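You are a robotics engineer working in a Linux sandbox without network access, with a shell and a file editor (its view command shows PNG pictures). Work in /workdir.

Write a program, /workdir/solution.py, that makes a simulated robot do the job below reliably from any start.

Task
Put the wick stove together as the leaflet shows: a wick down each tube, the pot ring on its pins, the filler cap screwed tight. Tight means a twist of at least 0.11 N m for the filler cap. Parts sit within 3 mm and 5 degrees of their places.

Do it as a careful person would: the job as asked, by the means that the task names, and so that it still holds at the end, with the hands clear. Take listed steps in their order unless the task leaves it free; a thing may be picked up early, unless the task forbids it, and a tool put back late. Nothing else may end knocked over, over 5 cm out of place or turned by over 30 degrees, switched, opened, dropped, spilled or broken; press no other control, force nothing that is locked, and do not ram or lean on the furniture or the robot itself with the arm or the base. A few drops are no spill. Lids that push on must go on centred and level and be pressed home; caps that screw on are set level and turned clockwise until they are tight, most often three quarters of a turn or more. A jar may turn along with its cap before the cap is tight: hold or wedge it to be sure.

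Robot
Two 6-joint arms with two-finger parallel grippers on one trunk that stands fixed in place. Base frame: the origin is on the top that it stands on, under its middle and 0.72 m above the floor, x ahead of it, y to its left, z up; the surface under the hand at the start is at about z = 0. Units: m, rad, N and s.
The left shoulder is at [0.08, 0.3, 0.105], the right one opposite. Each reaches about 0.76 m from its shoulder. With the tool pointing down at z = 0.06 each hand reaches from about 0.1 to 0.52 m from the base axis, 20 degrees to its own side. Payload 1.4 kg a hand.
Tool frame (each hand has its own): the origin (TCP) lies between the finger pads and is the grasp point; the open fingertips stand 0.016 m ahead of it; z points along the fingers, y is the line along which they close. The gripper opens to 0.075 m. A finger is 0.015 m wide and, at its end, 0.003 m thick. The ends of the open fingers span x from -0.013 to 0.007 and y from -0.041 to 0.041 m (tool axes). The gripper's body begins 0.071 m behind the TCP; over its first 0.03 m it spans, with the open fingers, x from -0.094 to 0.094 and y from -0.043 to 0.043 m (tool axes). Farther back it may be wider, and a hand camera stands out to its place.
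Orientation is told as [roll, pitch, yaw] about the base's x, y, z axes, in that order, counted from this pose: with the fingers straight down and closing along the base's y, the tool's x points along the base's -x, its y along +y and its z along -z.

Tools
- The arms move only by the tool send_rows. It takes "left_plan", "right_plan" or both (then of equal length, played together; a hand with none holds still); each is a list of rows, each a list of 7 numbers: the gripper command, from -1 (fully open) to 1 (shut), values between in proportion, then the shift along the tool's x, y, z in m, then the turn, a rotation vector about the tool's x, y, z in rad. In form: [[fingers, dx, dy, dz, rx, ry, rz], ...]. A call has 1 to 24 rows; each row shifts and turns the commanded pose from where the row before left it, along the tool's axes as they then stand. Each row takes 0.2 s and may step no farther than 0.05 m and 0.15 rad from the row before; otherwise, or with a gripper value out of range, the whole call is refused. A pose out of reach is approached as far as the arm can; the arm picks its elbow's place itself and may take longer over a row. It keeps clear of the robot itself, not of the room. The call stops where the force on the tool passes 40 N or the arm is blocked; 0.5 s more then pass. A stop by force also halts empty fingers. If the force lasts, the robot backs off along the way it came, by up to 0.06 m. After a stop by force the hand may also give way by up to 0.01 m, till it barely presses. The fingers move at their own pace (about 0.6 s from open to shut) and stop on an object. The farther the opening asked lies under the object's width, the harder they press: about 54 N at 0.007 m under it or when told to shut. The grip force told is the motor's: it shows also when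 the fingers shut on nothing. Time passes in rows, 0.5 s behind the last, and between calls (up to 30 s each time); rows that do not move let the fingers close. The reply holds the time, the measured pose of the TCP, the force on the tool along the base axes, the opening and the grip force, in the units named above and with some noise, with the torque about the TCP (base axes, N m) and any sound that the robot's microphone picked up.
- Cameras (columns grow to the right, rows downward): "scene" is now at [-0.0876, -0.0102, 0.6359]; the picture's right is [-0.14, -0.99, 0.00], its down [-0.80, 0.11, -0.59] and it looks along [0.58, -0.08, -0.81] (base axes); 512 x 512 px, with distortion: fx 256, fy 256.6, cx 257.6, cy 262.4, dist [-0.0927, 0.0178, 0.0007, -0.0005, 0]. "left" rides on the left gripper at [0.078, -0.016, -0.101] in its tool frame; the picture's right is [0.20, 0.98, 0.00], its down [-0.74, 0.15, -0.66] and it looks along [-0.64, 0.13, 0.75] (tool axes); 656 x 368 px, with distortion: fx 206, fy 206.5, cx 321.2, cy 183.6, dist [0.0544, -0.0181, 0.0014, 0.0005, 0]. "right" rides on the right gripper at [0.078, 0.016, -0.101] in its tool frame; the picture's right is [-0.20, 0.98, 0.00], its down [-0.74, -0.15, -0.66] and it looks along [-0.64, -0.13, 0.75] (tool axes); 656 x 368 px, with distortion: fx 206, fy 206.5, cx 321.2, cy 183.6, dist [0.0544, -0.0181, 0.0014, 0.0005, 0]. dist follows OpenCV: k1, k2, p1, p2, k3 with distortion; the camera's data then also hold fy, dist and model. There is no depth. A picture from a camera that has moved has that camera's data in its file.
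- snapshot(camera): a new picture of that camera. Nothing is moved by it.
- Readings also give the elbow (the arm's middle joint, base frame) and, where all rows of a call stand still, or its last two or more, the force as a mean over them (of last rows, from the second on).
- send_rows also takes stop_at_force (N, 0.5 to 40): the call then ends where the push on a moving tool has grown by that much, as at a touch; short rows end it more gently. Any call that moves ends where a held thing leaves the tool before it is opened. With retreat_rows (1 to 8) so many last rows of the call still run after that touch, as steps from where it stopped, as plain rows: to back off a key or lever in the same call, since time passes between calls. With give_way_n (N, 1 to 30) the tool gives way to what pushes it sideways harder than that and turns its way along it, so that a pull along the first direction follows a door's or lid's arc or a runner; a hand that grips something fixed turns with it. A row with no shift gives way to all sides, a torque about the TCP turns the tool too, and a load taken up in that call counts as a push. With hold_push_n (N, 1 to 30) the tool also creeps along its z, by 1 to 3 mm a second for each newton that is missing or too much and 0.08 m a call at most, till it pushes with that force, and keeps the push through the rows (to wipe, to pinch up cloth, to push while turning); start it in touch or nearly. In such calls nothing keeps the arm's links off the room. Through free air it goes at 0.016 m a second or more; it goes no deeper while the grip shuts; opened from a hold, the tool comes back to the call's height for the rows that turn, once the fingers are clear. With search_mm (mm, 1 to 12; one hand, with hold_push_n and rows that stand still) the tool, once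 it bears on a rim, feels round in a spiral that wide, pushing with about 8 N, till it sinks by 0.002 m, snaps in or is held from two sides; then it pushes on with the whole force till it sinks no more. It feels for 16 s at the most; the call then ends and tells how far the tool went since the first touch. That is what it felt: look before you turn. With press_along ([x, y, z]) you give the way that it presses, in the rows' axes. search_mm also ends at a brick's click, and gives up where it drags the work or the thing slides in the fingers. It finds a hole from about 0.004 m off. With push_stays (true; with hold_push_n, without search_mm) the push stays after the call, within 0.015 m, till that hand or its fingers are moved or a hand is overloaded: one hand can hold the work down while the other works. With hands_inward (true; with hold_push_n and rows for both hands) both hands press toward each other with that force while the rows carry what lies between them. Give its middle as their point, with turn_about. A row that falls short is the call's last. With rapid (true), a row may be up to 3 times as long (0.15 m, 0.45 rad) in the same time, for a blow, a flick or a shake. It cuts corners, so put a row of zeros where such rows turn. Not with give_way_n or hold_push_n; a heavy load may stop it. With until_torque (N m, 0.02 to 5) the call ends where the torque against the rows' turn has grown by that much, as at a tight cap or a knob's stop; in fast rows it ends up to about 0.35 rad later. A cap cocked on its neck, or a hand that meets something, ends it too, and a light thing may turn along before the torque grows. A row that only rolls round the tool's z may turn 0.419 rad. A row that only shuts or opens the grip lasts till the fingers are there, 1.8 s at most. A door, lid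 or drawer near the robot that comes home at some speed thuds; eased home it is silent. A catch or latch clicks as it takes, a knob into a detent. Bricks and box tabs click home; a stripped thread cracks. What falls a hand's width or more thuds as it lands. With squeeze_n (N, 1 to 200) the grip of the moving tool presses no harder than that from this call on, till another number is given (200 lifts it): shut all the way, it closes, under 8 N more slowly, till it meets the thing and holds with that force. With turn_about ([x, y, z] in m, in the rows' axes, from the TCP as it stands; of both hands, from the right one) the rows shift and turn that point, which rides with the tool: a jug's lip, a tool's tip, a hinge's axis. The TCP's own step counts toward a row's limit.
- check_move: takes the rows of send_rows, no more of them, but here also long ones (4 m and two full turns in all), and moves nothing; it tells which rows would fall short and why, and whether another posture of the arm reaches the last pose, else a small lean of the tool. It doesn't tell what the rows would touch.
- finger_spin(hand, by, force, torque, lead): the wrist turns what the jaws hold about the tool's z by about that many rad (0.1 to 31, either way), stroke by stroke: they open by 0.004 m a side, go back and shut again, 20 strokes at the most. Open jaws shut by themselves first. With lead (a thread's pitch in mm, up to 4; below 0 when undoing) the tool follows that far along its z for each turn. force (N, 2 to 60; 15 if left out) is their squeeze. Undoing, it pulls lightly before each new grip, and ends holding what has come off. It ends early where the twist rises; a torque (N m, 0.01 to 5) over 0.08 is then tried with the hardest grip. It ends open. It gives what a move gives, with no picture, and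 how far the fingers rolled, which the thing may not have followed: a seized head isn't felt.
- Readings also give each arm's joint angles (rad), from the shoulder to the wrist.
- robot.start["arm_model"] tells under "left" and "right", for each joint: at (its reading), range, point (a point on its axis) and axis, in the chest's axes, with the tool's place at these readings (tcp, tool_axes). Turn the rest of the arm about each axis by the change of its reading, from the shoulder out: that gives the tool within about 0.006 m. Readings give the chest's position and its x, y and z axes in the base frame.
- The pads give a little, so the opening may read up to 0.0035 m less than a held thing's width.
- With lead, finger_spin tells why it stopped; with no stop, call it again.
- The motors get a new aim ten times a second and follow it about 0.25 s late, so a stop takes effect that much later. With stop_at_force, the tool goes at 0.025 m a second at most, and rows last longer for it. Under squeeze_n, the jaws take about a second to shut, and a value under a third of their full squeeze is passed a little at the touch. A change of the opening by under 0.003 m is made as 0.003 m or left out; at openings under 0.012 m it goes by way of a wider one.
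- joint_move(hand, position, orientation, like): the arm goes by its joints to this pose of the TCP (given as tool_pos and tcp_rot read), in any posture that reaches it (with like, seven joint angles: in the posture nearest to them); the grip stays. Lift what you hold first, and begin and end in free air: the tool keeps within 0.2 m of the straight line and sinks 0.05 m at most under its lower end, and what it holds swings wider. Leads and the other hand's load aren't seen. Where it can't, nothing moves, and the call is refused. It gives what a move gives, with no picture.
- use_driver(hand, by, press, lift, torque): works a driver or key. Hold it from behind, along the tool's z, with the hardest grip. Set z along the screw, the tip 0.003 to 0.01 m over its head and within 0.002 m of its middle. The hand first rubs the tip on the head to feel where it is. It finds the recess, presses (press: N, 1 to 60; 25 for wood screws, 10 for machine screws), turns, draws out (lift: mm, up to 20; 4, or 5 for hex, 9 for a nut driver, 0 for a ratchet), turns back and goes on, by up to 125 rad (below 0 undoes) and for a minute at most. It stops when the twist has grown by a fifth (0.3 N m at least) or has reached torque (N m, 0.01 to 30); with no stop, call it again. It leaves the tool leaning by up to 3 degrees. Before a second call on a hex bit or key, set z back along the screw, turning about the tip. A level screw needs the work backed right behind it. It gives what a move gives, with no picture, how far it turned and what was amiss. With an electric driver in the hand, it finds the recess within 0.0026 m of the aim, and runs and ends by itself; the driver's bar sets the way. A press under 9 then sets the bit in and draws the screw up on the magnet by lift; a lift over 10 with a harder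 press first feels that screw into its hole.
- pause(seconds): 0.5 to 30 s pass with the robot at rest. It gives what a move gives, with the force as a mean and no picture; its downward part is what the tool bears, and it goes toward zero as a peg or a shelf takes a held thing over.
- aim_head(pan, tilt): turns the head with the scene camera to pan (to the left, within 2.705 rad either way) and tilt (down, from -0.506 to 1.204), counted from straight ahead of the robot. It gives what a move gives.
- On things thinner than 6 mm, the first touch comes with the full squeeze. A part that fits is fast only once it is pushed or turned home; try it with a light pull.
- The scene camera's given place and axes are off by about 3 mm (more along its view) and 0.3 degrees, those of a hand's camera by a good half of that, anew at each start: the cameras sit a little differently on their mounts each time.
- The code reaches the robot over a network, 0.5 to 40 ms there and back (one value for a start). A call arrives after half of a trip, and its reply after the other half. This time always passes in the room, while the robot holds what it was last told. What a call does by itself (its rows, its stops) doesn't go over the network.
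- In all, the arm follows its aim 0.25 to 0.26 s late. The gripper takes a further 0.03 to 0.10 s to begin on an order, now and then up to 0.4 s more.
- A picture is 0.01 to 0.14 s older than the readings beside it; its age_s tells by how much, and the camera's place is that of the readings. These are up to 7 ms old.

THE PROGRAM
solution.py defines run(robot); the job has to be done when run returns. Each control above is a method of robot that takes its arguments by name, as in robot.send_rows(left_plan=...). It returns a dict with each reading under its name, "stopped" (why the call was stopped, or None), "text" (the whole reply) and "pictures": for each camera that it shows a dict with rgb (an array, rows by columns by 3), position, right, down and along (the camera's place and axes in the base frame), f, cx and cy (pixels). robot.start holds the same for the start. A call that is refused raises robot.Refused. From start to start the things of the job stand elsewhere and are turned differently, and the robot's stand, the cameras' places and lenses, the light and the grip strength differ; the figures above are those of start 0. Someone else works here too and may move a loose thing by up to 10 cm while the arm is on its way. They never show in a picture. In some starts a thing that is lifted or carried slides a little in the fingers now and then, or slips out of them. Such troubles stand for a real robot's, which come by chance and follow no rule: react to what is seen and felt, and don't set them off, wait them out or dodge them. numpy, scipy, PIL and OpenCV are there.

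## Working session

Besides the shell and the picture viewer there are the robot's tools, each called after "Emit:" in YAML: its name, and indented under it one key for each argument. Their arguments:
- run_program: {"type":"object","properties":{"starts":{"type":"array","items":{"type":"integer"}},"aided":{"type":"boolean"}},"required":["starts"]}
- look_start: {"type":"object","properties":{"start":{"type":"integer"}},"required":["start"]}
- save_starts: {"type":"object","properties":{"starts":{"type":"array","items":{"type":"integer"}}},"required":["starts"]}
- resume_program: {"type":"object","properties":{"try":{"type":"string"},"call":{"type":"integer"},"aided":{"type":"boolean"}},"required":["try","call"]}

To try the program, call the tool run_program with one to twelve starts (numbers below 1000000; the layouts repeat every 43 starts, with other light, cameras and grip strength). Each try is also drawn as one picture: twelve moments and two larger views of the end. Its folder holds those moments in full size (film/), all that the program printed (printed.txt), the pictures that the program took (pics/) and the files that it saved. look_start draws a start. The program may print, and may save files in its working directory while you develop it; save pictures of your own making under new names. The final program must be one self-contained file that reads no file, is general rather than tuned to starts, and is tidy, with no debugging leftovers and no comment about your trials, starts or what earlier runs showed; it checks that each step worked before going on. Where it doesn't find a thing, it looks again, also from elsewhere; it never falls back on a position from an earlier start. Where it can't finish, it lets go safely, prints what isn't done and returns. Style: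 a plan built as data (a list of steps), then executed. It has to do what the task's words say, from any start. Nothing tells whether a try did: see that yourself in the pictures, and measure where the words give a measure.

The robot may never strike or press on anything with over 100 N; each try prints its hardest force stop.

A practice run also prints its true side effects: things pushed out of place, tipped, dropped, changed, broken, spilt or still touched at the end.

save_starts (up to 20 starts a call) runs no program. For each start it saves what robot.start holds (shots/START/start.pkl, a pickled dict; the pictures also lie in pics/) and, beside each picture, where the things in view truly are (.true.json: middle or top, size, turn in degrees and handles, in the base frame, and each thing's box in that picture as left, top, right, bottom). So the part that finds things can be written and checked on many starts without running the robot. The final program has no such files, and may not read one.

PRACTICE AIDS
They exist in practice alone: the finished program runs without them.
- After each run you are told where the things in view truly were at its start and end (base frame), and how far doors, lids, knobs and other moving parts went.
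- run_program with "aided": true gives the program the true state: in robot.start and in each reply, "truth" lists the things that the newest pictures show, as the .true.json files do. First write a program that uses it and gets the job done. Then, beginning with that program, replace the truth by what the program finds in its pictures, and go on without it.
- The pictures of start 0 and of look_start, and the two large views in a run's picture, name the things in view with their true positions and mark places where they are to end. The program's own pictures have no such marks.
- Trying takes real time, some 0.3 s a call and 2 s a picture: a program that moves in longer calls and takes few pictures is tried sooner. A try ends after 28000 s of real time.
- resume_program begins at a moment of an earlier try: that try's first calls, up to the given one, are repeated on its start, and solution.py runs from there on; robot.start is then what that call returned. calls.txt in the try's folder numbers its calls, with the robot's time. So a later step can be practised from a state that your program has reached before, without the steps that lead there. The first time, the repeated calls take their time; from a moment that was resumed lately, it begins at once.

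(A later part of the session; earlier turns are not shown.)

View /workdir/view/a.png

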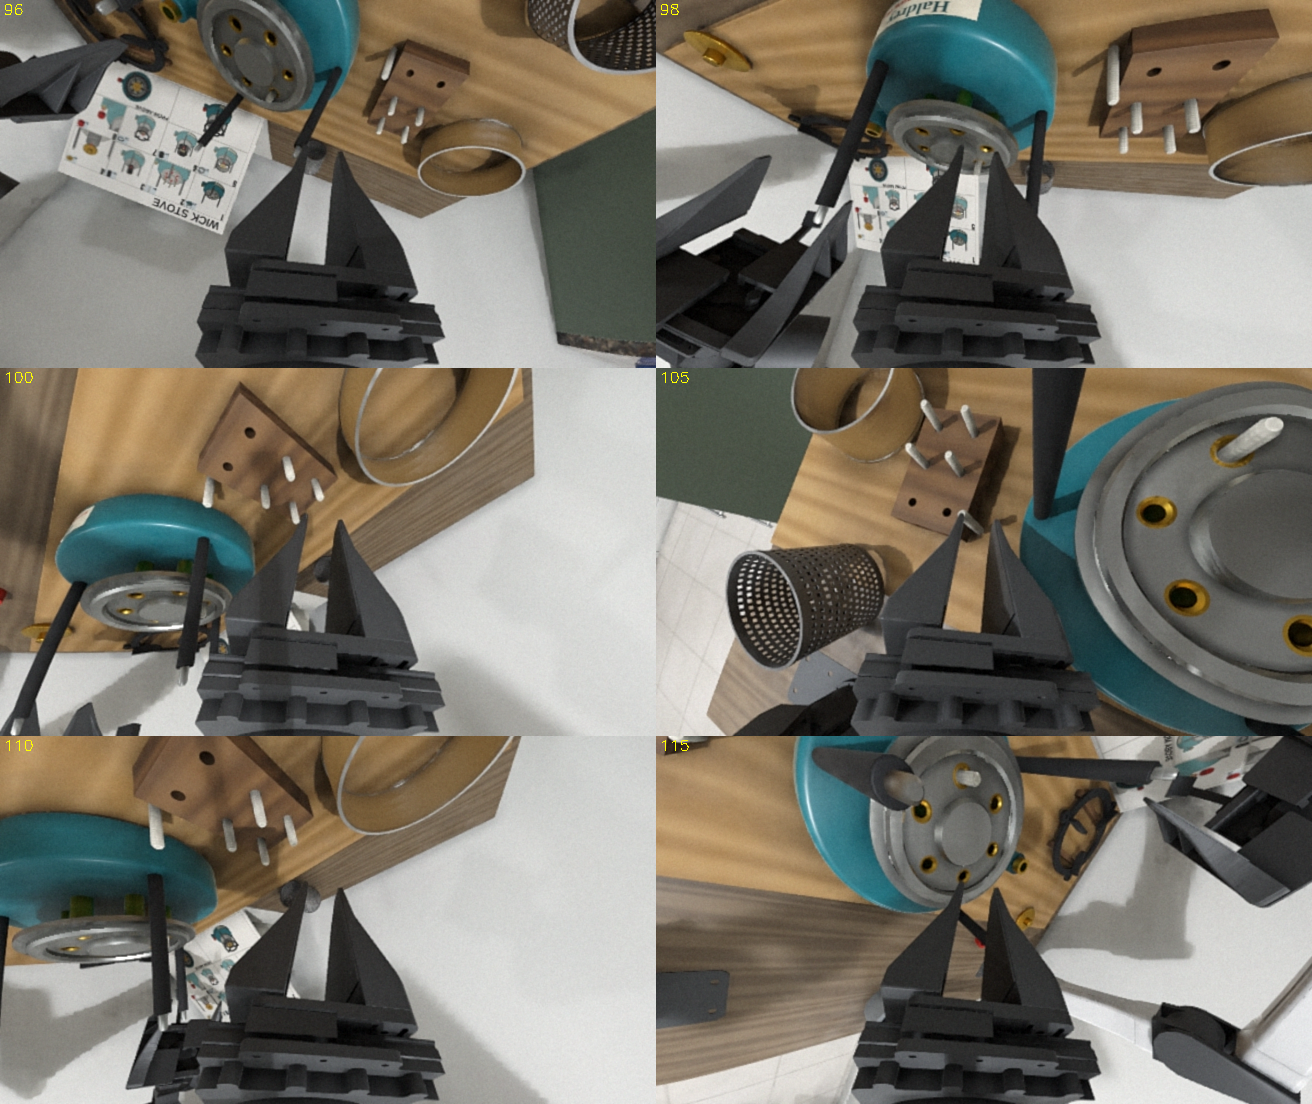

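```bash
cd /workdir && wc -l src/*.py dev/*.py && cat src/a_*.py src/b_*.py src/c_*.py
```

```text
   111 src/a_geometry.py
   168 src/b_shapes.py
   100 src/c_things.py
   119 src/d_arm.py
   151 src/e_vision.py
   113 src/f_belief.py
   178 src/g_hand.py
   105 src/h_bench.py
   238 src/i_planning.py
   211 src/j_finding.py
   351 src/k_skills.py
    16 src/l_plan.py
   172 src/m_run.py
    23 dev/aid.py
    78 dev/ba.py
    17 dev/ballov.py
    67 dev/base0.py
    42 dev/cal1.py
    27 dev/cal2.py
    29 dev/cal3.py
    32 dev/cal4.py
    42 dev/cap.py
    45 dev/capt.py
    10 dev/clr.py
    97 dev/core0.py
    35 dev/dims.py
    38 dev/drops.py
    36 dev/e1.py
   184 dev/e2.py
   205 dev/e3.py
     6 dev/ed.py
    38 dev/exp.py
    50 dev/fake.py
    18 dev/fake2.py
    31 dev/fake3.py
    16 dev/findview.py
    39 dev/fing.py
    22 dev/gridov.py
   102 dev/hooks.py
    15 dev/kin0.py
     9 dev/leaf.py
    19 dev/lib.py
    15 dev/ml.py
    15 dev/mont.py
    28 dev/ov.py
     6 dev/pat.py
     4 dev/pic.py
    37 dev/probe.py
    18 dev/probe_an.py
    24 dev/probe_b.py
    10 dev/probe_c.py
    27 dev/probe_d.py
    11 dev/probe_e.py
    37 dev/replay.py
     3 dev/skip.py
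    34 dev/survey.py
    16 dev/sv.py
    16 dev/t.py
    41 dev/t1.py
    24 dev/t2.py
    37 dev/t3.py
    12 dev/t4.py
    22 dev/t5.py
    34 dev/var.py
    47 dev/vis0.py
  3923 total
from collections import namedtuple
from functools import cached_property

import cv2
import numpy as np
from scipy.linalg import block_diag
from scipy.spatial.transform import Rotation

# ======================================================================================
# Geometry. A pose is a 4 x 4 matrix; lengths are in m, angles in rad.
# ======================================================================================

UP = np.array([0.0, 0.0, 1.0])
DEG = np.pi / 180
RANDOM = np.random.default_rng(0)


def rot(vector):
    return cv2.Rodrigues(np.asarray(vector, float))[0]


def rot_vector(matrix):
    return Rotation.from_matrix(matrix).as_rotvec()


def rot_x(angle):
    return rot([angle, 0, 0])


def rot_y(angle):
    return rot([0, angle, 0])


def rot_z(angle):
    return rot([0, 0, angle])


def pose_of(axes=None, place=(0, 0, 0)):
    pose = np.eye(4)
    if axes is not None:
        pose[:3, :3] = axes
    pose[:3, 3] = place
    return pose


def inverse(pose):
    return pose_of(pose[:3, :3].T, -pose[:3, :3].T @ pose[:3, 3])


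def carry(pose, points):
    return np.asarray(points, float) @ pose[:3, :3].T + pose[:3, 3]


def shifted(pose, by):
    return pose_of(pose[:3, :3], pose[:3, 3] + by)


def turned(pose, vector, about=None):
    """The pose turned by a rotation vector (outer axes) about a point, or its own origin."""
    about = pose[:3, 3] if about is None else np.asarray(about, float)
    turn = rot(vector)
    return pose_of(turn @ pose[:3, :3], about + turn @ (pose[:3, 3] - about))


def nudged(pose, step, about=None):
    """The pose shifted by step[:3] and turned by step[3:6], in the outer axes."""
    return shifted(turned(pose, step[3:6], about), step[:3])


def gap(start, end):
    """The step that nudges one pose onto another."""
    return np.r_[end[:3, 3] - start[:3, 3], rot_vector(end[:3, :3] @ start[:3, :3].T)]


def lever(offset):
    """Takes a small step about one point to the same step about a point that far from it."""
    matrix = np.eye(6)
    matrix[:3, 3:] = np.cross(np.eye(3), offset).T
    return matrix


def length(vector):
    return float(np.linalg.norm(vector))


def unit(vectors):
    vectors = np.asarray(vectors, float)
    return vectors / np.maximum(np.linalg.norm(vectors, axis=-1, keepdims=True), 1e-12)


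def heading(angle):
    angle = np.asarray(angle, float)
    return np.stack([np.cos(angle), np.sin(angle), np.zeros_like(angle)], -1)


def wrapped(angle, period=2 * np.pi):
    return (angle + period / 2) % period - period / 2


def swing(start, end):
    """The shortest rotation vector that takes one direction to another."""
    axis = np.cross(start, end)
    return unit(axis) * np.arctan2(length(axis), np.dot(start, end))


def tilt_of(pose):
    return float(np.arccos(np.clip(pose[2, 2], -1, 1)))


def yaw_of(pose):
    return float(np.arctan2(pose[1, 0], pose[0, 0]))
# ======================================================================================
# Shapes. Everything is made of tubes and boxes, which give both the edges that a camera
# should see and the room that the arms have to leave.
# ======================================================================================

# How the inside of an edge looks against what lies beside it.
NONE, DARK, TEAL, RED, BRASS, HOLE, PALE, GREY, WOOD, STEEL, ANY, CORD = range(-1, 11)
TOP, BOTTOM, BOTH, NEITHER = (1,), (-1,), (1, -1), ()

Solid = namedtuple("Solid", "pose half radius outline face ends")
Edges = namedtuple("Edges", "points along outward looks")


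def tube(inner, outer, low, high, outline=NONE, face=NONE, ends=BOTH, at=(0, 0)):
    radius = (inner + outer) / 2 if inner else 0.0
    return Solid(pose_of(None, [at[0], at[1], (low + high) / 2]),
                 (outer - radius, outer, (high - low) / 2), radius, outline, face, ends)


def box(xs, ys, zs, outline=NONE, face=NONE, ends=BOTH, axes=np.eye(3)):
    low, high = np.array([xs, ys, zs], float).T
    return Solid(pose_of(axes, axes @ (low + high) / 2), (high - low) / 2, np.nan, outline, face, ends)


class Solids:
    """Tubes and boxes in one frame, laid out for tests on many points at once."""

    def __init__(self, placed):
        pairs = [(pose @ solid.pose, solid) for pose, solids in placed for solid in solids]
        poses = np.array([pose for pose, _ in pairs])
        self.axes = poses[:, :3, :3].transpose(1, 2, 0).reshape(3, -1)
        self.origin = np.einsum("mji,mj->im", poses[:, :3, :3], poses[:, :3, 3]).ravel()
        self.half = np.array([solid.half for _, solid in pairs]).T
        self.radius = np.array([solid.radius for _, solid in pairs])
        self.round = ~np.isnan(self.radius)

    def local(self, points):
        return np.split(points @ self.axes - self.origin, 3, axis=-1)

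    def distance(self, points):
        x, y, z = self.local(points)
        dx = np.abs(np.where(self.round, np.sqrt(x * x + y * y) - self.radius, x)) - self.half[0]
        dy = np.where(self.round, -1.0, np.abs(y) - self.half[1])
        dz = np.abs(z) - self.half[2]
        outside = np.sqrt(np.maximum(dx, 0) ** 2 + np.maximum(dy, 0) ** 2 + np.maximum(dz, 0) ** 2)
        return (outside + np.minimum(np.maximum(np.maximum(dx, dy), dz), 0)).min(axis=1)

    def entry(self, eye, points, slack=0.0007):
        """The share of the way from the eye to each point at which a solid is met; inf if none is."""
        start = self.local(eye)
        way = [np.where(np.abs(end - begin) < 1e-9, 1e-9, end - begin) for begin, end in zip(start, self.local(points))]
        near, far = 0.0, 1.0
        for begin, step, half in zip(start, way, (np.where(self.round, self.half[1], self.half[0]), *self.half[1:])):
            middle, reach = -begin / step, (half - slack) / np.abs(step)
            near, far = np.maximum(near, middle - reach), np.minimum(far, middle + reach)
        square = way[0] ** 2 + way[1] ** 2
        middle = -(start[0] * way[0] + start[1] * way[1]) / square
        miss = start[0] ** 2 + start[1] ** 2 - middle ** 2 * square
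        outer = np.where(self.round, self.half[1] - slack, 9.0)
        bore = np.where(self.radius > 0, self.radius - self.half[0] + slack, 0.0)
        outer, bore = (np.sqrt(np.maximum(radius ** 2 - miss, 0) / square) for radius in (outer, bore))
        near, far = np.maximum(near, middle - outer), np.minimum(far, middle + outer)
        near = np.where(np.abs(near - middle) < bore, middle + bore, near)
        return np.where(near < far, near, np.inf).min(axis=1)

    def hide(self, eye, points, fringe):
        """Which points are out of an eye's sight, or within a fringe round the outline of something before them."""
        well_before = 1 - 8 * fringe / np.linalg.norm(points - eye, axis=1)
        return (self.entry(eye, points) < 1) | (self.entry(eye, points, -fringe) < well_before)


def balls_hide(balls, eye, points):
    way, to_ball = points - eye, balls[:, :3] - eye
    square = (way ** 2).sum(axis=1)[:, None]
    dot = way @ to_ball.T
    share = np.clip(dot / square, 0, 1)
    return ((to_ball ** 2).sum(axis=1) - 2 * share * dot + share ** 2 * square < balls[:, 3] ** 2).any(axis=1)


def spaced(span, spacing, least=1):
    count = max(least, round(span / spacing))
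    return (np.arange(count) + 0.5) * span / count, span / count


def walls_of(solid):
    """A tube's walls: their radius, and 1 for the outer one or -1 for the inner one."""
    return [(solid.half[1], 1)] + ([(solid.radius - solid.half[0], -1)] if solid.radius else [])


def borders_of(solid, spacing):
    """Runs of points where two faces meet: points, steps along, both normals, the first face's look."""
    half = np.array(solid.half)
    if np.isnan(solid.radius):
        x, y, z = np.eye(3)
        for wall, run in ((x, y), (y, -x), (-x, -y), (-y, x)):
            for first, way, face in [(end * z, run, solid.face) for end in solid.ends] + [(run, z, NONE)]:
                places, step = spaced(2 * np.abs(way) @ half, spacing)
                yield (first + wall - way) * half + places[:, None] * way, step * way, first, wall, face
        return
    for radius, side in walls_of(solid):
        places, step = spaced(2 * np.pi * radius, spacing, 10)
        out = heading(places / radius)
        for end in solid.ends:
            yield radius * out + end * half[2] * UP, step * np.cross(UP, out), end * UP, side * out, solid.face


class Shape:
    """A rigid thing's form. Its z is its upright axis; folds tells how often it repeats about it."""

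    def __init__(self, solids, folds=0, spacing=0.004):
        self.solids, self.folds = solids, folds
        self.body = Solids([(np.eye(4), solids)])
        borders, flanks = [], []
        for solid in solids:
            if solid.outline == NONE and solid.face == NONE:
                continue
            for points, *vectors, face in borders_of(solid, spacing):
                vectors = [np.broadcast_to(vector, points.shape) @ solid.pose[:3, :3].T for vector in vectors]
                borders.append(np.c_[(carry(solid.pose, points), *vectors, np.tile([face, solid.outline], (len(points), 1)))])
            if not np.isnan(solid.radius):
                places, step = spaced(2 * solid.half[2], spacing)
                flanks += [(*(solid.pose[:3, 3] + (z - solid.half[2]) * UP), solid.half[1], side, step, solid.outline)
                           for z in places for side in (1, -1)]
        self.borders, self.flanks = np.vstack(borders), np.array(flanks).reshape(-1, 7)

    @cached_property
    def hull(self):
        """Points on the edges of all its solids."""
        return np.vstack([carry(solid.pose, run[0]) for solid in self.solids
                          for run in borders_of(solid._replace(ends=BOTH), 0.014)])

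    @cached_property
    def middle(self):
        return np.array([0, 0, (self.hull[:, 2].min() + self.hull[:, 2].max()) / 2])

    @cached_property
    def size(self):
        return np.linalg.norm(self.hull - self.middle, axis=1).max()

    def edges(self, eye):
        """The edges that show to an eye, all in the shape's own frame."""
        points, along, first, second, (face, outline) = *np.split(self.borders[:, :12], 4, axis=1), self.borders[:, 12:].T
        sees_first, sees_second = (((eye - points) * normal).sum(axis=1) > 0 for normal in (first, second))
        looks = np.where(sees_first & (face != NONE), face, np.where(sees_first != sees_second, outline, NONE))
        centres, (radius, side, step, flank_looks) = self.flanks[:, :3], self.flanks[:, 3:].T
        dx, dy = (eye - centres)[:, :2].T
        out = heading(np.arctan2(dy, dx) + side * np.arccos(np.minimum(radius / np.hypot(dx, dy), 1)))
        looks = np.r_[looks, np.where(np.hypot(dx, dy) > radius, flank_looks, NONE)].astype(int)
        points, seen = np.r_[points, centres + radius[:, None] * out], looks != NONE
        seen[seen] = self.body.entry(eye, points[seen]) > 1
        return Edges(points[seen], np.r_[along, step[:, None] * UP][seen],
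                     np.r_[np.where(sees_first[:, None], second, first), out][seen], looks[seen])


class Outline:
    """The dark outline of something that is always seen from the same side, as chains of corners."""

    def __init__(self, chains):
        runs = []
        for corners in chains:
            for start, end in zip(corners, corners[1:]):
                places, step = spaced(length(end - start), 0.0015)
                points = start + places[:, None] * unit(end - start)
                runs.append(np.c_[points, np.tile(step * unit(end - start), (len(points), 1)), points - corners.mean(axis=0)])
        self.runs = np.vstack(runs)

    def edges(self, _):
        return Edges(*np.split(self.runs, 3, axis=1), np.full(len(self.runs), DARK))
# ======================================================================================
# The things of the job, each in its own frame with the origin under its middle.
# ======================================================================================

PLATE_TOP, PIN_SHOULDER, NECK_TOP = 0.0912, 0.1802, 0.0675
TUBE_PLACES = 0.039 * heading(np.arange(30, 360, 60) * DEG)
POST_BEARINGS = np.array([90, -30, -150]) * DEG
POST_PLACES = 0.09 * heading(POST_BEARINGS)
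NECK_PLACE = np.array([0.0, -0.1276, 0.0])
BURNER = np.r_[TUBE_PLACES + 1.02 * PLATE_TOP * UP, 0.9 * POST_PLACES + PIN_SHOULDER * UP]

STOVE = Shape([tube(0, 0.1016, 0.0058, 0.047, TEAL),
               tube(0, 0.045, 0.047, 0.0858),
               tube(0, 0.0708, 0.0858, PLATE_TOP, GREY),
               tube(0, 0.0242, 0.09, 0.0989, face=ANY, ends=TOP),
               tube(0.0535, 0.0615, 0.09, 0.097),
               box((-0.012, 0.012), (-0.125, -0.1), (0.02, 0.046)),
               tube(0, 0.0145, 0.025, 0.061, TEAL, ends=NEITHER, at=NECK_PLACE),
               tube(0.0065, 0.0104, 0.061, NECK_TOP, BRASS, BRASS, TOP, NECK_PLACE)]
              + [tube(0, 0.0063, 0.089, PLATE_TOP + 0.0002, face=HOLE, ends=TOP, at=place) for place in TUBE_PLACES]
              + [tube(0, 0.0058, 0.047, PIN_SHOULDER, DARK, ends=TOP, at=place) for place in POST_PLACES]
              + [tube(0, 0.003, PIN_SHOULDER + 0.003, 0.191, ANY, ends=NEITHER, at=place) for place in POST_PLACES], folds=1)

# The board's origin is the middle of its top. The table, the walls and the leaflet go with it.
BOARD_TOP, BOARD_HALF, BLOCK_TOP = 0.015, np.array([0.165, 0.44]), 0.028
STOVE_ON_BOARD = np.array([-0.045, 0.01, 0.0])
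WICK_HOLES = np.array([(x, y, 0.0) for x in (-0.06, -0.02, 0.02) for y in (0.225, 0.185)])
BOARD = Shape([box((-0.165, 0.165), (-0.44, 0.44), (-0.08, 0), face=WOOD, ends=TOP),
               box((-0.08, 0.04), (0.165, 0.245), (0, BLOCK_TOP), DARK, ends=TOP)]
              + [box((x - 0.006, x + 0.006), (-0.386, -0.226), (0, 0.012)) for x in (0.015, 0.105)]
              + [box((-0.43, 0.37), (-0.5, 0.46), (-0.08, -BOARD_TOP))], folds=1, spacing=0.008)
SURROUNDINGS = [box((0.375, 0.6), (-0.7, 0.9), (-0.1, 1.0)),
                box((-0.6, 0.6), (-0.7, -0.505), (-0.1, 1.0)),
                box((0.138, 0.19), (-0.49, -0.015), (0.07, 0.43), axes=rot_y(36 * DEG))]
ROBOT_STAND = [tube(0, 0.05, 0, 0.7)] + [solid for y in (0.3, -0.3) for solid in (
    tube(0, 0.045, 0, 0.065, at=(0.06, y)), box((0.02, 0.1), (y - 0.1, y + 0.1), (0, 0.012)))]

WICK = Shape([tube(0, 0.0039, 0.001, 0.058, CORD)], spacing=0.002)
INNER_SLEEVE = Shape([tube(0.0267, 0.0293, 0, 0.0754, STEEL, PALE)])
OUTER_SLEEVE = Shape([tube(0.048, 0.0508, 0, 0.0802, STEEL, PALE)])
SHIELD = Shape([tube(0.0639, 0.0671, 0, 0.055, NONE, PALE)])
PLAIN_TUBES = WICK, INNER_SLEEVE, OUTER_SLEEVE, SHIELD
SPREADER = Shape([tube(0, 0.0257, 0, 0.0055, BRASS, ends=BOTTOM),
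                  tube(0, 0.031, 0.0055, 0.0092, BRASS),
                  tube(0, 0.0085, 0.0092, 0.0247, ANY, ends=TOP)], spacing=0.003)
CAP = Shape([tube(0, 0.0149, 0, 0.017, RED), tube(0, 0.011, -0.0001, 0, face=DARK, ends=BOTTOM)], spacing=0.002)
POT_RING = Shape([tube(0.068, 0.082, 0, 0.007, DARK)]
                 + [tube(0.0045, 0.0097, 0, 0.007, DARK, at=place) for place in POST_PLACES]
                 + [box((0.0264, 0.0797), (-0.0026, 0.0026), (0.007, 0.0238), DARK, axes=rot_z(bearing))
                    for bearing in POST_BEARINGS], folds=3)

# A grip closes along the part's y on a point, which lies `ahead` of the TCP toward the fingertips.
# The hand may lean by any of the leans; spin turns the whole grip about the part's axis.
# Before the fingers shut they go on by the dip, which takes their tips down to what a thin part lies on.
Grip = namedtuple("Grip", "point width opening leans ahead spin cost on_wall dip", defaults=(0.008, 0.0, 0.0, False, 0.0))
FROM_ABOVE = np.arange(-20, 61, 10) * DEG
ALL_ROUND = np.arange(-90, 270, 10) * DEG


def wall_grips(shape):
    """Grips on a tube's rim. The wide and shallow ones give the hand more ways to lean."""
    wall = shape.solids[0]
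    return [Grip((0, side * wall.radius, 2 * wall.half[2] - depth), 2 * wall.half[0], opening, FROM_ABOVE, 0.004, 0, cost, True)
            for side in (1, -1) for depth, opening, cost in ((0.011, 0.018, 0), (0.007, 0.032, 1))]


def tipped(tilt, count, span=2 * np.pi):
    return [rot_z(yaw) @ rot_y(tilt * DEG) for yaw in np.linspace(0, span, count, endpoint=False)]


def asides(cost, tilt, rest, spots):
    return [(cost, loosed, settled, spots) for loosed, settled in zip(tipped(tilt, 12), tipped(rest, 12))]


# Ways to put a part aside: a cost, its axes when it is let go and when it has come to rest, and how many spots to try.
# A spreader that is upside down is first laid with its knob toward the robot; from there it can be tipped over.
STANDING = [(0.0, np.eye(3), np.eye(3), 30)]
LYING = asides(0.5, 90, 90, 8) + asides(2.5, 80, 90, 3) + asides(2.5, 100, 90, 3)
TIPPED_OVER = asides(2.5, 65, 0, 3) + [(4.0, rot_y(-148 * DEG), rot_y(-148 * DEG), 30)]

# A kind of part: how it looks, how it is gripped and with what force, how it may be found and how put aside.
Kind = namedtuple("Kind", "shape grips squeeze rests asides")
KINDS = {
    "wick": Kind(WICK, [Grip((0, 0, 0.052), 0.0078, 0.02, FROM_ABOVE),
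                        Grip((0, 0, 0.05), 0.0078, 0.02, ALL_ROUND, 0.0195, cost=1, dip=0.007)],
                 20, tipped(90, 14, np.pi), LYING),
    "inner sleeve": Kind(INNER_SLEEVE, [Grip((0, 0, 0.062), 0.0586, 0.075, ALL_ROUND)],
                         25, tipped(0, 1) + tipped(90, 10, np.pi), STANDING + LYING),
    "flame spreader": Kind(SPREADER, [Grip((0, 0, 0.02), 0.018, 0.034, FROM_ABOVE, 0.011),
                                      Grip((0, 0, 0.0073), 0.062, 0.075, ALL_ROUND, 0.011, cost=3)],
                           30, tipped(0, 1) + tipped(180, 1) + tipped(30, 6) + tipped(148, 6), STANDING + TIPPED_OVER),
    "wind shield": Kind(SHIELD, wall_grips(SHIELD), 50, tipped(0, 1) + tipped(11, 6) + tipped(90, 10, np.pi), STANDING),
    "outer sleeve": Kind(OUTER_SLEEVE, wall_grips(OUTER_SLEEVE),
                         50, tipped(0, 1) + tipped(14, 6) + tipped(90, 10, np.pi), STANDING + asides(2.5, 25, 0, 3)),
    "pot ring": Kind(POT_RING, [Grip((side * 0.04, 0, 0.015), 0.0052, 0.02, FROM_ABOVE, 0.004, side * np.pi / 2) for side in (1, -1)],
                     50, tipped(0, 10, 2 * np.pi / 3), STANDING),
    "filler cap": Kind(CAP, [Grip((0, 0, 0.011), 0.03, 0.046, ALL_ROUND, 0.011),
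                             Grip((0, 0, 0.007), 0.03, 0.046, ALL_ROUND, 0.011, cost=1)],
                       30, tipped(0, 1) + tipped(180, 1) + tipped(40, 6) + tipped(90, 8), STANDING + LYING),
}
```

```bash
cd /workdir && cat src/d_*.py src/e_*.py src/f_*.py
```

```text
# ======================================================================================
# The arms: kinematics and the room that they take up.
# ======================================================================================

SIDES = {"left": 1.0, "right": -1.0}
TOOL_DOWN = np.diag([-1.0, 1.0, -1.0])
JOINT_RANGE = np.array([[-2.583, 3.019], [-1.536, 2.059], [0.035, 3.054],
                        [-1.536, 1.536], [0.035, 3.107], [-2.059, 2.059]])
UPPER_ARM, FOREARM, WRIST_DROP = 0.264, np.array([0.245, 0.0, 0.06]), 0.074
TCP_FROM_WRIST = np.array([0.044, 0.0, 0.1663])
FULL_OPENING = 0.075


def arm_foot(side):
    return np.array([0.06, 0.3 * SIDES[side], 0.105])


def tool_axes(yaw, lean, roll=0.0):
    """Fingers leaning from straight down toward the heading yaw, rolled about their length."""
    return rot_z(yaw) @ rot_y(-lean) @ rot_z(roll) @ TOOL_DOWN


def links(side, joints):
    """The shoulder, elbow, forearm end and wrist, the six joints' axes, and the tool's pose."""
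    sign = SIDES[side]
    plane = rot_z(-sign * joints[0])
    shoulder = arm_foot(side) + 0.02 * plane[:, 0]
    elbow = shoulder + plane @ rot_y(joints[1]) @ (UPPER_ARM * UP)
    end = elbow + plane @ rot_y(joints[1] + joints[2] - np.pi / 2) @ FOREARM
    pitched = plane @ rot_y(joints[1] + joints[2] + joints[3] - np.pi)
    wrist = end - WRIST_DROP * pitched[:, 2]
    axes = pitched @ rot_x(sign * (joints[4] - np.pi / 2)) @ rot_z(sign * joints[5]) @ TOOL_DOWN
    joint_axes = np.array([-sign * UP, plane[:, 1], plane[:, 1], plane[:, 1],
                           sign * pitched[:, 0], -sign * axes[:, 2]])
    return np.array([shoulder, elbow, end, wrist]), joint_axes, pose_of(axes, wrist + axes @ TCP_FROM_WRIST)


def tool_at(side, joints):
    return links(side, joints)[2]


def joints_for(side, tool):
    """The joint angles that give a tool pose, or None where it is out of reach."""
    sign = SIDES[side]
    wrist = tool[:3, 3] - tool[:3, :3] @ TCP_FROM_WRIST - arm_foot(side)
    bearing = np.arctan2(wrist[1], wrist[0])
    rest = rot_z(-bearing) @ tool[:3, :3] @ TOOL_DOWN
    pitch = np.arctan2(rest[0, 2], rest[2, 2])
    out = np.hypot(wrist[0], wrist[1]) - 0.02 + WRIST_DROP * np.sin(pitch)
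    up = wrist[2] + WRIST_DROP * np.cos(pitch)
    span = np.hypot(out, up)
    cosine = (UPPER_ARM ** 2 + span ** 2 - FOREARM @ FOREARM) / (2 * UPPER_ARM * span)
    if abs(cosine) > 1:
        return None
    shoulder = np.arctan2(out, up) - np.arccos(cosine)
    rise = np.arctan2(up - UPPER_ARM * np.cos(shoulder), out - UPPER_ARM * np.sin(shoulder))
    elbow = np.arctan2(FOREARM[2], FOREARM[0]) - rise - shoulder + np.pi / 2
    return np.array([-sign * bearing, shoulder, elbow, pitch - shoulder - elbow + np.pi,
                     np.pi / 2 - sign * np.arcsin(np.clip(rest[1, 2], -1, 1)),
                     sign * np.arctan2(rest[1, 0], rest[1, 1])])


def joint_room(joints):
    """How far the nearest joint is from its end, or the arm from being stretched out; below zero if a joint is past it."""
    bend = joints[2] - np.arctan2(FOREARM[2], FOREARM[0])
    return float(min((joints - JOINT_RANGE[:, 0]).min(), (JOINT_RANGE[:, 1] - joints).min(), 0.3 * bend * abs(bend)))


def finger_section(z):
    """A finger's span in the tool's x, and its thickness, at a place along the tool's z."""
    back = np.interp(z, [-0.052, -0.04, 0.012, 0.019], [-0.094, -0.059, -0.012, -0.005])
    front = np.interp(z, [-0.07, 0.012, 0.019], [0.009, 0.007, 0.004])
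    return back, front, np.interp(z, [-0.052, -0.01, 0.019], [0.025, 0.007, 0.003])


def _finger_balls():
    balls = [(-0.089, y, -0.059, 0.011) for y in (0.006, 0.022)]
    for z in (0.0165, 0.012, 0.006, 0.0, -0.007, -0.014, -0.022, -0.031, -0.042, -0.056):
        back, front, thick = finger_section(z)
        count = int(np.ceil((front - back - thick) / max(0.005, 0.7 * thick))) + 1
        balls += [(x, thick / 2, z, thick / 2) for x in np.linspace(back + thick / 2, front - thick / 2, count)]
    return np.array(balls)


def _palm_balls(side):
    balls = [(x, y, -0.08, 0.016) for x in np.linspace(-0.084, -0.004, 5) for y in (-0.032, -0.011, 0.011, 0.032)]
    balls += [(-0.044, 0, z, 0.035) for z in (-0.115, -0.14, -0.165, -0.19)]
    balls += [(-0.082, y, -0.1, 0.019) for y in (-0.008, 0.008)]
    camera = np.array([0.086, -0.018 * SIDES[side], -0.11])
    balls += [(*(camera + share * (np.array([-0.012, 0, -0.125]) - camera)), 0.008) for share in (0.25, 0.4, 0.55, 0.7, 0.85)]
    return np.array(balls + [(*camera, 0.02)])


FINGER_CORNERS = np.array([(-0.0278, 0.0375, -0.012), (-0.0087, 0.0375, 0.0135), (-0.0023, 0.0375, 0.0165),
                           (0.0065, 0.0388, 0.0188), (0.0061, 0.0441, -0.008)])
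OPEN_FINGERS = Outline([FINGER_CORNERS, FINGER_CORNERS * [1, -1, 1]])
FINGER_BALLS = _finger_balls()
PALM_BALLS = {side: _palm_balls(side) for side in SIDES}
SHOULDER_BALLS = np.array([(*(arm_foot(side) - drop * UP), 0.072) for side in SIDES for drop in (0, 0.05)])


def hand_balls(side, opening):
    """Balls (x, y, z, radius) that fill the fingers and the gripper's body, in the tool frame."""
    finger = FINGER_BALLS + [0, opening / 2, 0, 0]
    return np.vstack([finger, finger * [1, -1, 1, 1], PALM_BALLS[side]])


def carry_balls(pose, balls):
    return np.c_[carry(pose, balls[:, :3]), balls[:, 3]]


def link_balls(side, joints):
    """Balls along the upper arm, and along the forearm and wrist."""
    (shoulder, elbow, end, wrist), joint_axes, _ = links(side, joints)
    share = np.linspace(0, 1, 7)[:, None]
    upper = np.c_[shoulder + share * (elbow - shoulder), [0.05, 0.04, 0.036, 0.036, 0.038, 0.045, 0.052]]
    knee = elbow + 0.06 * unit(np.cross(end - elbow, joint_axes[1]))
    fore = np.c_[knee + share * (end - knee), [0.05, 0.04, 0.034, 0.032, 0.032, 0.036, 0.042]]
    return upper, np.vstack([fore, np.r_[wrist + 0.055 * SIDES[side] * joint_axes[4], 0.038]])
# ======================================================================================
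# Vision: laying a shape's edges onto those in a picture.
# ======================================================================================

Trace = namedtuple("Trace", "pixels normals looks weights slopes")
Match = namedtuple("Match", "pose pull firmness score extent evidence")
CHANCE_SCORE, CLEAR_SCORE, EDGE_NOISE = 0.3, 0.43, 1.0


def likeness(rgb):
    """One value for each look. Their differences don't depend on the light's strength or colour."""
    r, g, b = np.moveaxis(np.log(np.maximum(rgb, 0) + 8), -1, 0)
    grey, light = -2 * np.abs(r - b), (r + g + b) / 3
    return np.stack([-np.maximum(np.maximum(r, g), b), (g + b) / 2 - r, r - 1.8 * g + 0.8 * b, g - b, -b, b,
                     grey, r + g - b, grey - light, light, light], -1)


class Picture:
    def __init__(self, shot):
        axes = Rotation.from_matrix(np.c_[shot["right"], shot["down"], shot["along"]]).as_matrix()
        self.told = pose_of(axes, shot["position"])
        self.rgb = cv2.GaussianBlur(np.asarray(shot["rgb"], np.float32), (0, 0), 0.6)
        self.focal, self.centre = np.array([shot["f"], shot["fy"]]), np.array([shot["cx"], shot["cy"]]) - 0.5
        self.bend = shot["dist"]
        self.level, self.maps = np.median(likeness(self.rgb[::4, ::4])[..., CORD]), {}

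    def pixels(self, camera, points):
        """Where points show; NaN for those that lie outside the picture."""
        seen = carry(inverse(camera), points)
        x, y = np.moveaxis(seen[..., :2] / np.maximum(seen[..., 2:], 1e-6), -1, 0)
        k1, k2, p1, p2, _ = self.bend
        r2 = x * x + y * y
        scale = 1 + k1 * r2 + k2 * r2 * r2
        pixels = self.centre + self.focal * np.stack([x * scale + 2 * p1 * x * y + p2 * (r2 + 2 * x * x),
                                                      y * scale + 2 * p2 * x * y + p1 * (r2 + 2 * y * y)], -1)
        inside = (r2 < 3.6) & (pixels > 3).all(axis=-1) & (pixels < np.array(self.rgb.shape[1::-1]) - 4).all(axis=-1)
        return np.where(inside[..., None], pixels, np.nan)

    def trace(self, camera, shape, pose, hides=None):
        """A shape's visible edges, and how their pixels move with a small step of its pose."""
        points, along, outward, looks = shape.edges(carry(inverse(pose), camera[:3, 3]))
        points = carry(pose, points)
        around = self.pixels(camera, points[:, None] + 1e-4 * np.eye(4, 3, -1))
        seen = ~np.isnan(around).any(axis=(1, 2))
        if hides:
            seen[seen] = ~hides(points[seen])
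        points, looks, pixels = points[seen], looks[seen], around[seen, 0]
        slopes = (around[seen, 1:] - around[seen, :1]).transpose(0, 2, 1) / 1e-4
        along, outward = (np.einsum("nij,nj->ni", slopes @ pose[:3, :3], vectors[seen]) for vectors in (along, outward))
        normals = unit(along[:, ::-1] * [1, -1])
        normals *= np.where((normals * outward).sum(axis=1) < 0, -1, 1)[:, None]
        slopes = np.concatenate([slopes, np.cross((points - pose[:3, 3])[:, None], slopes)], axis=2)
        return Trace(pixels, normals, looks, np.minimum(np.linalg.norm(along, axis=1) / 3, 1), slopes)

    def agreement(self, trace, moves, blur):
        """For each set of moves of a trace's pixels, how much edge of the right look lies under it."""
        if blur not in self.maps:
            self.maps[blur] = likeness(cv2.GaussianBlur(self.rgb, (0, 0), 0.6 * blur)).astype(np.float16)
        height, width = self.rgb.shape[:2]
        sides = []
        for side in (-blur, blur):
            spots = (trace.pixels + side * trace.normals + 0.5 + moves).astype(np.int32)
            sides.append(self.maps[blur][spots[..., 1].clip(0, height - 1), spots[..., 0].clip(0, width - 1), trace.looks])
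        contrasts = np.subtract(*sides, dtype=np.float32)
        return np.tanh(np.where(trace.looks >= ANY, np.abs(contrasts), contrasts) / 0.4) @ trace.weights

    def edges_across(self, trace, reach):
        """How far out along each normal the picture's edges lie, and how well they have the look."""
        steps = np.arange(-reach - 2.5, reach + 2.6, 0.5)
        profile = 0
        for aside in (-1, 0, 1):
            line = trace.pixels + aside * trace.normals[:, ::-1] * [1, -1]
            spots = (line[:, None] + steps[:, None] * trace.normals[:, None]).astype(np.float32)
            profile = profile + cv2.remap(self.rgb, spots, None, cv2.INTER_CUBIC, borderMode=cv2.BORDER_REPLICATE) / 3
        rise = np.linalg.norm(profile[:, 5:-3] - profile[:, 3:-5], axis=-1)
        before, here, after = rise[:, :-2], rise[:, 1:-1], rise[:, 2:]
        offsets = steps[5:-5] + np.clip(0.25 * (before - after) / np.minimum(before - 2 * here + after, -1e-6), -1, 1)
        values = likeness(profile)
        contrasts = values[:, 2:-8] - values[:, 8:-2]
        contrasts[..., ANY] = np.abs(contrasts[..., [DARK, PALE, ANY]]).max(axis=-1)
        contrasts[..., CORD] = contrasts[..., ANY] * np.interp(values[:, 2:-8, CORD] - self.level, [-0.9, -0.5], [0, 1])
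        contrasts[..., STEEL] = np.maximum(contrasts[..., ANY], contrasts[..., GREY])
        clear = np.maximum(contrasts[np.arange(len(profile)), :, trace.looks] - 0.03, 0)
        return offsets, ((here >= before) & (here > after)) * np.tanh(clear / 0.2) * np.tanh(here / 5)


def thinned(trace, count):
    keep = np.unique(np.linspace(0, len(trace.looks) - 1, count).astype(int))
    trace = Trace(*(column[keep] for column in trace))
    return trace._replace(weights=trace.weights / trace.weights.sum())


def likely_steps(picture, trace, spread):
    """The few steps, within a spread, after which the edges lie best; found by a narrowing random search."""
    values, vectors = np.linalg.eigh(spread)
    root = vectors * np.sqrt(np.maximum(values, 0))
    trace = thinned(trace, 90)
    slopes = (trace.slopes @ root).astype(np.float32)
    sway = np.sqrt((slopes ** 2).sum(axis=1).mean(axis=0))
    if length(sway) < 1.5:
        return [np.zeros(6)]
    tries = RANDOM.normal(size=(int(np.clip(250 * length(sway), 600, 4000)), 6))
    for blur, keep in ((4, 80), (2.5, 40), (1.5, 20), (1.5, 20)):
        moves = (tries.astype(np.float32) @ slopes.reshape(-1, 6).T).reshape(len(tries), -1, 2)
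        best = tries[np.argsort(0.004 * (tries ** 2).sum(axis=1) - picture.agreement(trace, moves, blur))[:keep]]
        tries = np.r_[best, np.repeat(best, 16, axis=0)
                      + RANDOM.normal(size=(16 * keep, 6)) * np.minimum(0.5 * blur / (sway + 1e-9), 0.5)]
    picked = [best[0]]
    for step in best:
        if len(picked) < 3 and all(length((step - other) * sway) > 3 for other in picked):
            picked.append(step)
    return [root @ step for step in picked]


def polish(picture, trace_at, pose, spread, step):
    """Draws the edges onto the picture's from a first step on, held by the spread about the pose."""
    for width in (3.0, 2.0, 1.4, 1.0, 0.9, 0.8):
        trace = trace_at(nudged(pose, step))
        if trace.weights.sum() < 3:
            return None
        offsets, strengths = picture.edges_across(trace, np.ceil(2 * width))
        strengths = strengths * np.exp(-0.5 * (offsets / width) ** 2)
        offsets = offsets[np.arange(len(offsets)), strengths.argmax(axis=1)]
        weights = strengths.max(axis=1) * trace.weights
        slopes = np.einsum("ni,nij->nj", trace.normals, trace.slopes)
        firmness = (slopes.T * weights) @ slopes / EDGE_NOISE ** 2
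        pull = np.linalg.solve(np.eye(6) + firmness @ spread, (slopes.T * weights) @ offsets / EDGE_NOISE ** 2 + firmness @ step)
        step = spread @ pull
    extent, worth = trace.weights.sum(), weights.sum() - 0.4 * pull @ step
    return Match(nudged(pose, step), pull, firmness, worth / extent, extent, worth - CHANCE_SCORE * extent)


def is_fair(match):
    """Whether a match is better than chance; the less outline shows, the better it has to lie."""
    return match is not None and match.score > CHANCE_SCORE + 2.5 / match.extent


def is_clear(match):
    return match is not None and match.score > CLEAR_SCORE + 3 / match.extent


def fit(picture, camera, shape, pose, spread, hides):
    """The best match of a shape that is expected at a pose, with that covariance; None if out of sight."""
    def trace_at(where):
        return picture.trace(camera, shape, where, hides)

    trace = trace_at(pose)
    if trace.weights.sum() < 3:
        return None
    matches = [polish(picture, trace_at, pose, spread, step) for step in likely_steps(picture, trace, spread)]
    return max(filter(None, matches), default=None, key=lambda match: match.evidence)
# ======================================================================================
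# Belief. The arms and cameras aren't quite where they are read, so one Kalman filter
# learns their errors together with the poses of the things.
# ======================================================================================


def doubt(shift, turn, lift=None, spin=None):
    """Standard deviations of a pose: mm sideways, degrees of tilt, mm upward, degrees about z."""
    return np.r_[1e-3 * np.array([shift, shift, shift if lift is None else lift]),
                 DEG * np.array([turn, turn, turn if spin is None else spin])]


SIGHTING_NOISE = np.diag(doubt(0.25, 0.18) ** 2)


class Belief:
    def __init__(self):
        self.spread = np.zeros((0, 0))
        self.members = []

    def enrol(self, member, doubts):
        self.members.append(member)
        self.spread = block_diag(self.spread, np.diag(doubts ** 2))
        return slice(len(self.spread) - len(doubts), len(self.spread))

    def loosen(self, slot, leeway, keep=1.0):
        self.spread[slot] *= np.reshape(keep, (-1, 1))
        self.spread[:, slot] *= keep
        self.spread[slot, slot] += leeway @ leeway.T

    def spread_of(self, slopes):
        return slopes @ self.spread @ slopes.T + SIGHTING_NOISE

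    def learn(self, slopes, match):
        gain = self.spread @ slopes.T
        change = gain @ match.pull
        self.spread -= gain @ np.linalg.solve(np.eye(6) + match.firmness @ self.spread_of(slopes), match.firmness) @ gain.T
        self.spread = (self.spread + self.spread.T) / 2
        for member in self.members:
            member.correct(change[member.slot])

    def insist(self, slopes, step, doubts):
        """Learns that what the slopes tell of is off by a step, give or take the doubts."""
        firmness = np.diag(doubts ** -2)
        pull = np.linalg.solve(np.eye(6) + firmness @ self.spread_of(slopes), firmness @ step)
        self.learn(slopes, Match(None, pull, firmness, 1, 0, 0))


class Body:
    """Something with an uncertain pose that rides on a parent, or on the robot's base."""

    def __init__(self, belief, parent, pose, doubts):
        self.belief, self.parent, self.pose = belief, parent, pose
        self.slot = belief.enrol(self, doubts)

    def parent_frame(self):
        return self.parent.frame() if self.parent else np.eye(4)

    def frame(self):
        return self.parent_frame() @ self.pose

    def sway(self, at):
        """How each error in the belief moves the body, as a step about a point."""
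        slopes = self.parent.sway(at) if self.parent else np.zeros((6, len(self.belief.spread)))
        axes = self.parent_frame()[:3, :3]
        slopes[:, self.slot] += lever(at - self.frame()[:3, 3]) @ block_diag(axes, axes)
        return slopes

    def correct(self, step):
        self.pose = nudged(self.pose, step)

    def leeway(self, doubts):
        return np.diag(doubts)

    def loosen(self, doubts):
        self.belief.loosen(self.slot, self.leeway(doubts))

    def put(self, parent, frame, doubts):
        """Forgets what was known, and takes the body to be at a frame."""
        self.parent = parent
        self.pose = inverse(self.parent_frame()) @ frame
        self.belief.loosen(self.slot, self.leeway(doubts), keep=0.0)

    def ride(self, parent):
        """Changes the parent and keeps what is known."""
        frame = self.frame()
        slopes = self.sway(frame[:3, 3]) - parent.sway(frame[:3, 3])
        self.parent, self.pose = parent, inverse(parent.frame()) @ frame
        back = parent.frame()[:3, :3].T
        change = np.eye(len(self.belief.spread))
        change[self.slot] = block_diag(back, back) @ slopes
        self.belief.spread = change @ self.belief.spread @ change.T


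class Thing(Body):
    def __init__(self, belief, name, shape, kind=None):
        super().__init__(belief, None, np.eye(4), doubt(0, 0))
        self.name, self.shape, self.kind = name, shape, kind
        self.known = self.fitted = False

    def held(self):
        return isinstance(self.parent, Arm)

    def leeway(self, doubts):
        """The steps that it may have made. It turns about its middle, or about where it is pinched."""
        pivot = self.parent.hold.pinch if self.held() else carry(self.pose, self.shape.middle)
        return lever(self.pose[:3, 3] - pivot) * doubts

    def middle(self):
        return carry(self.frame(), self.shape.middle)

    def hull(self):
        return carry(self.frame(), self.shape.hull)
```

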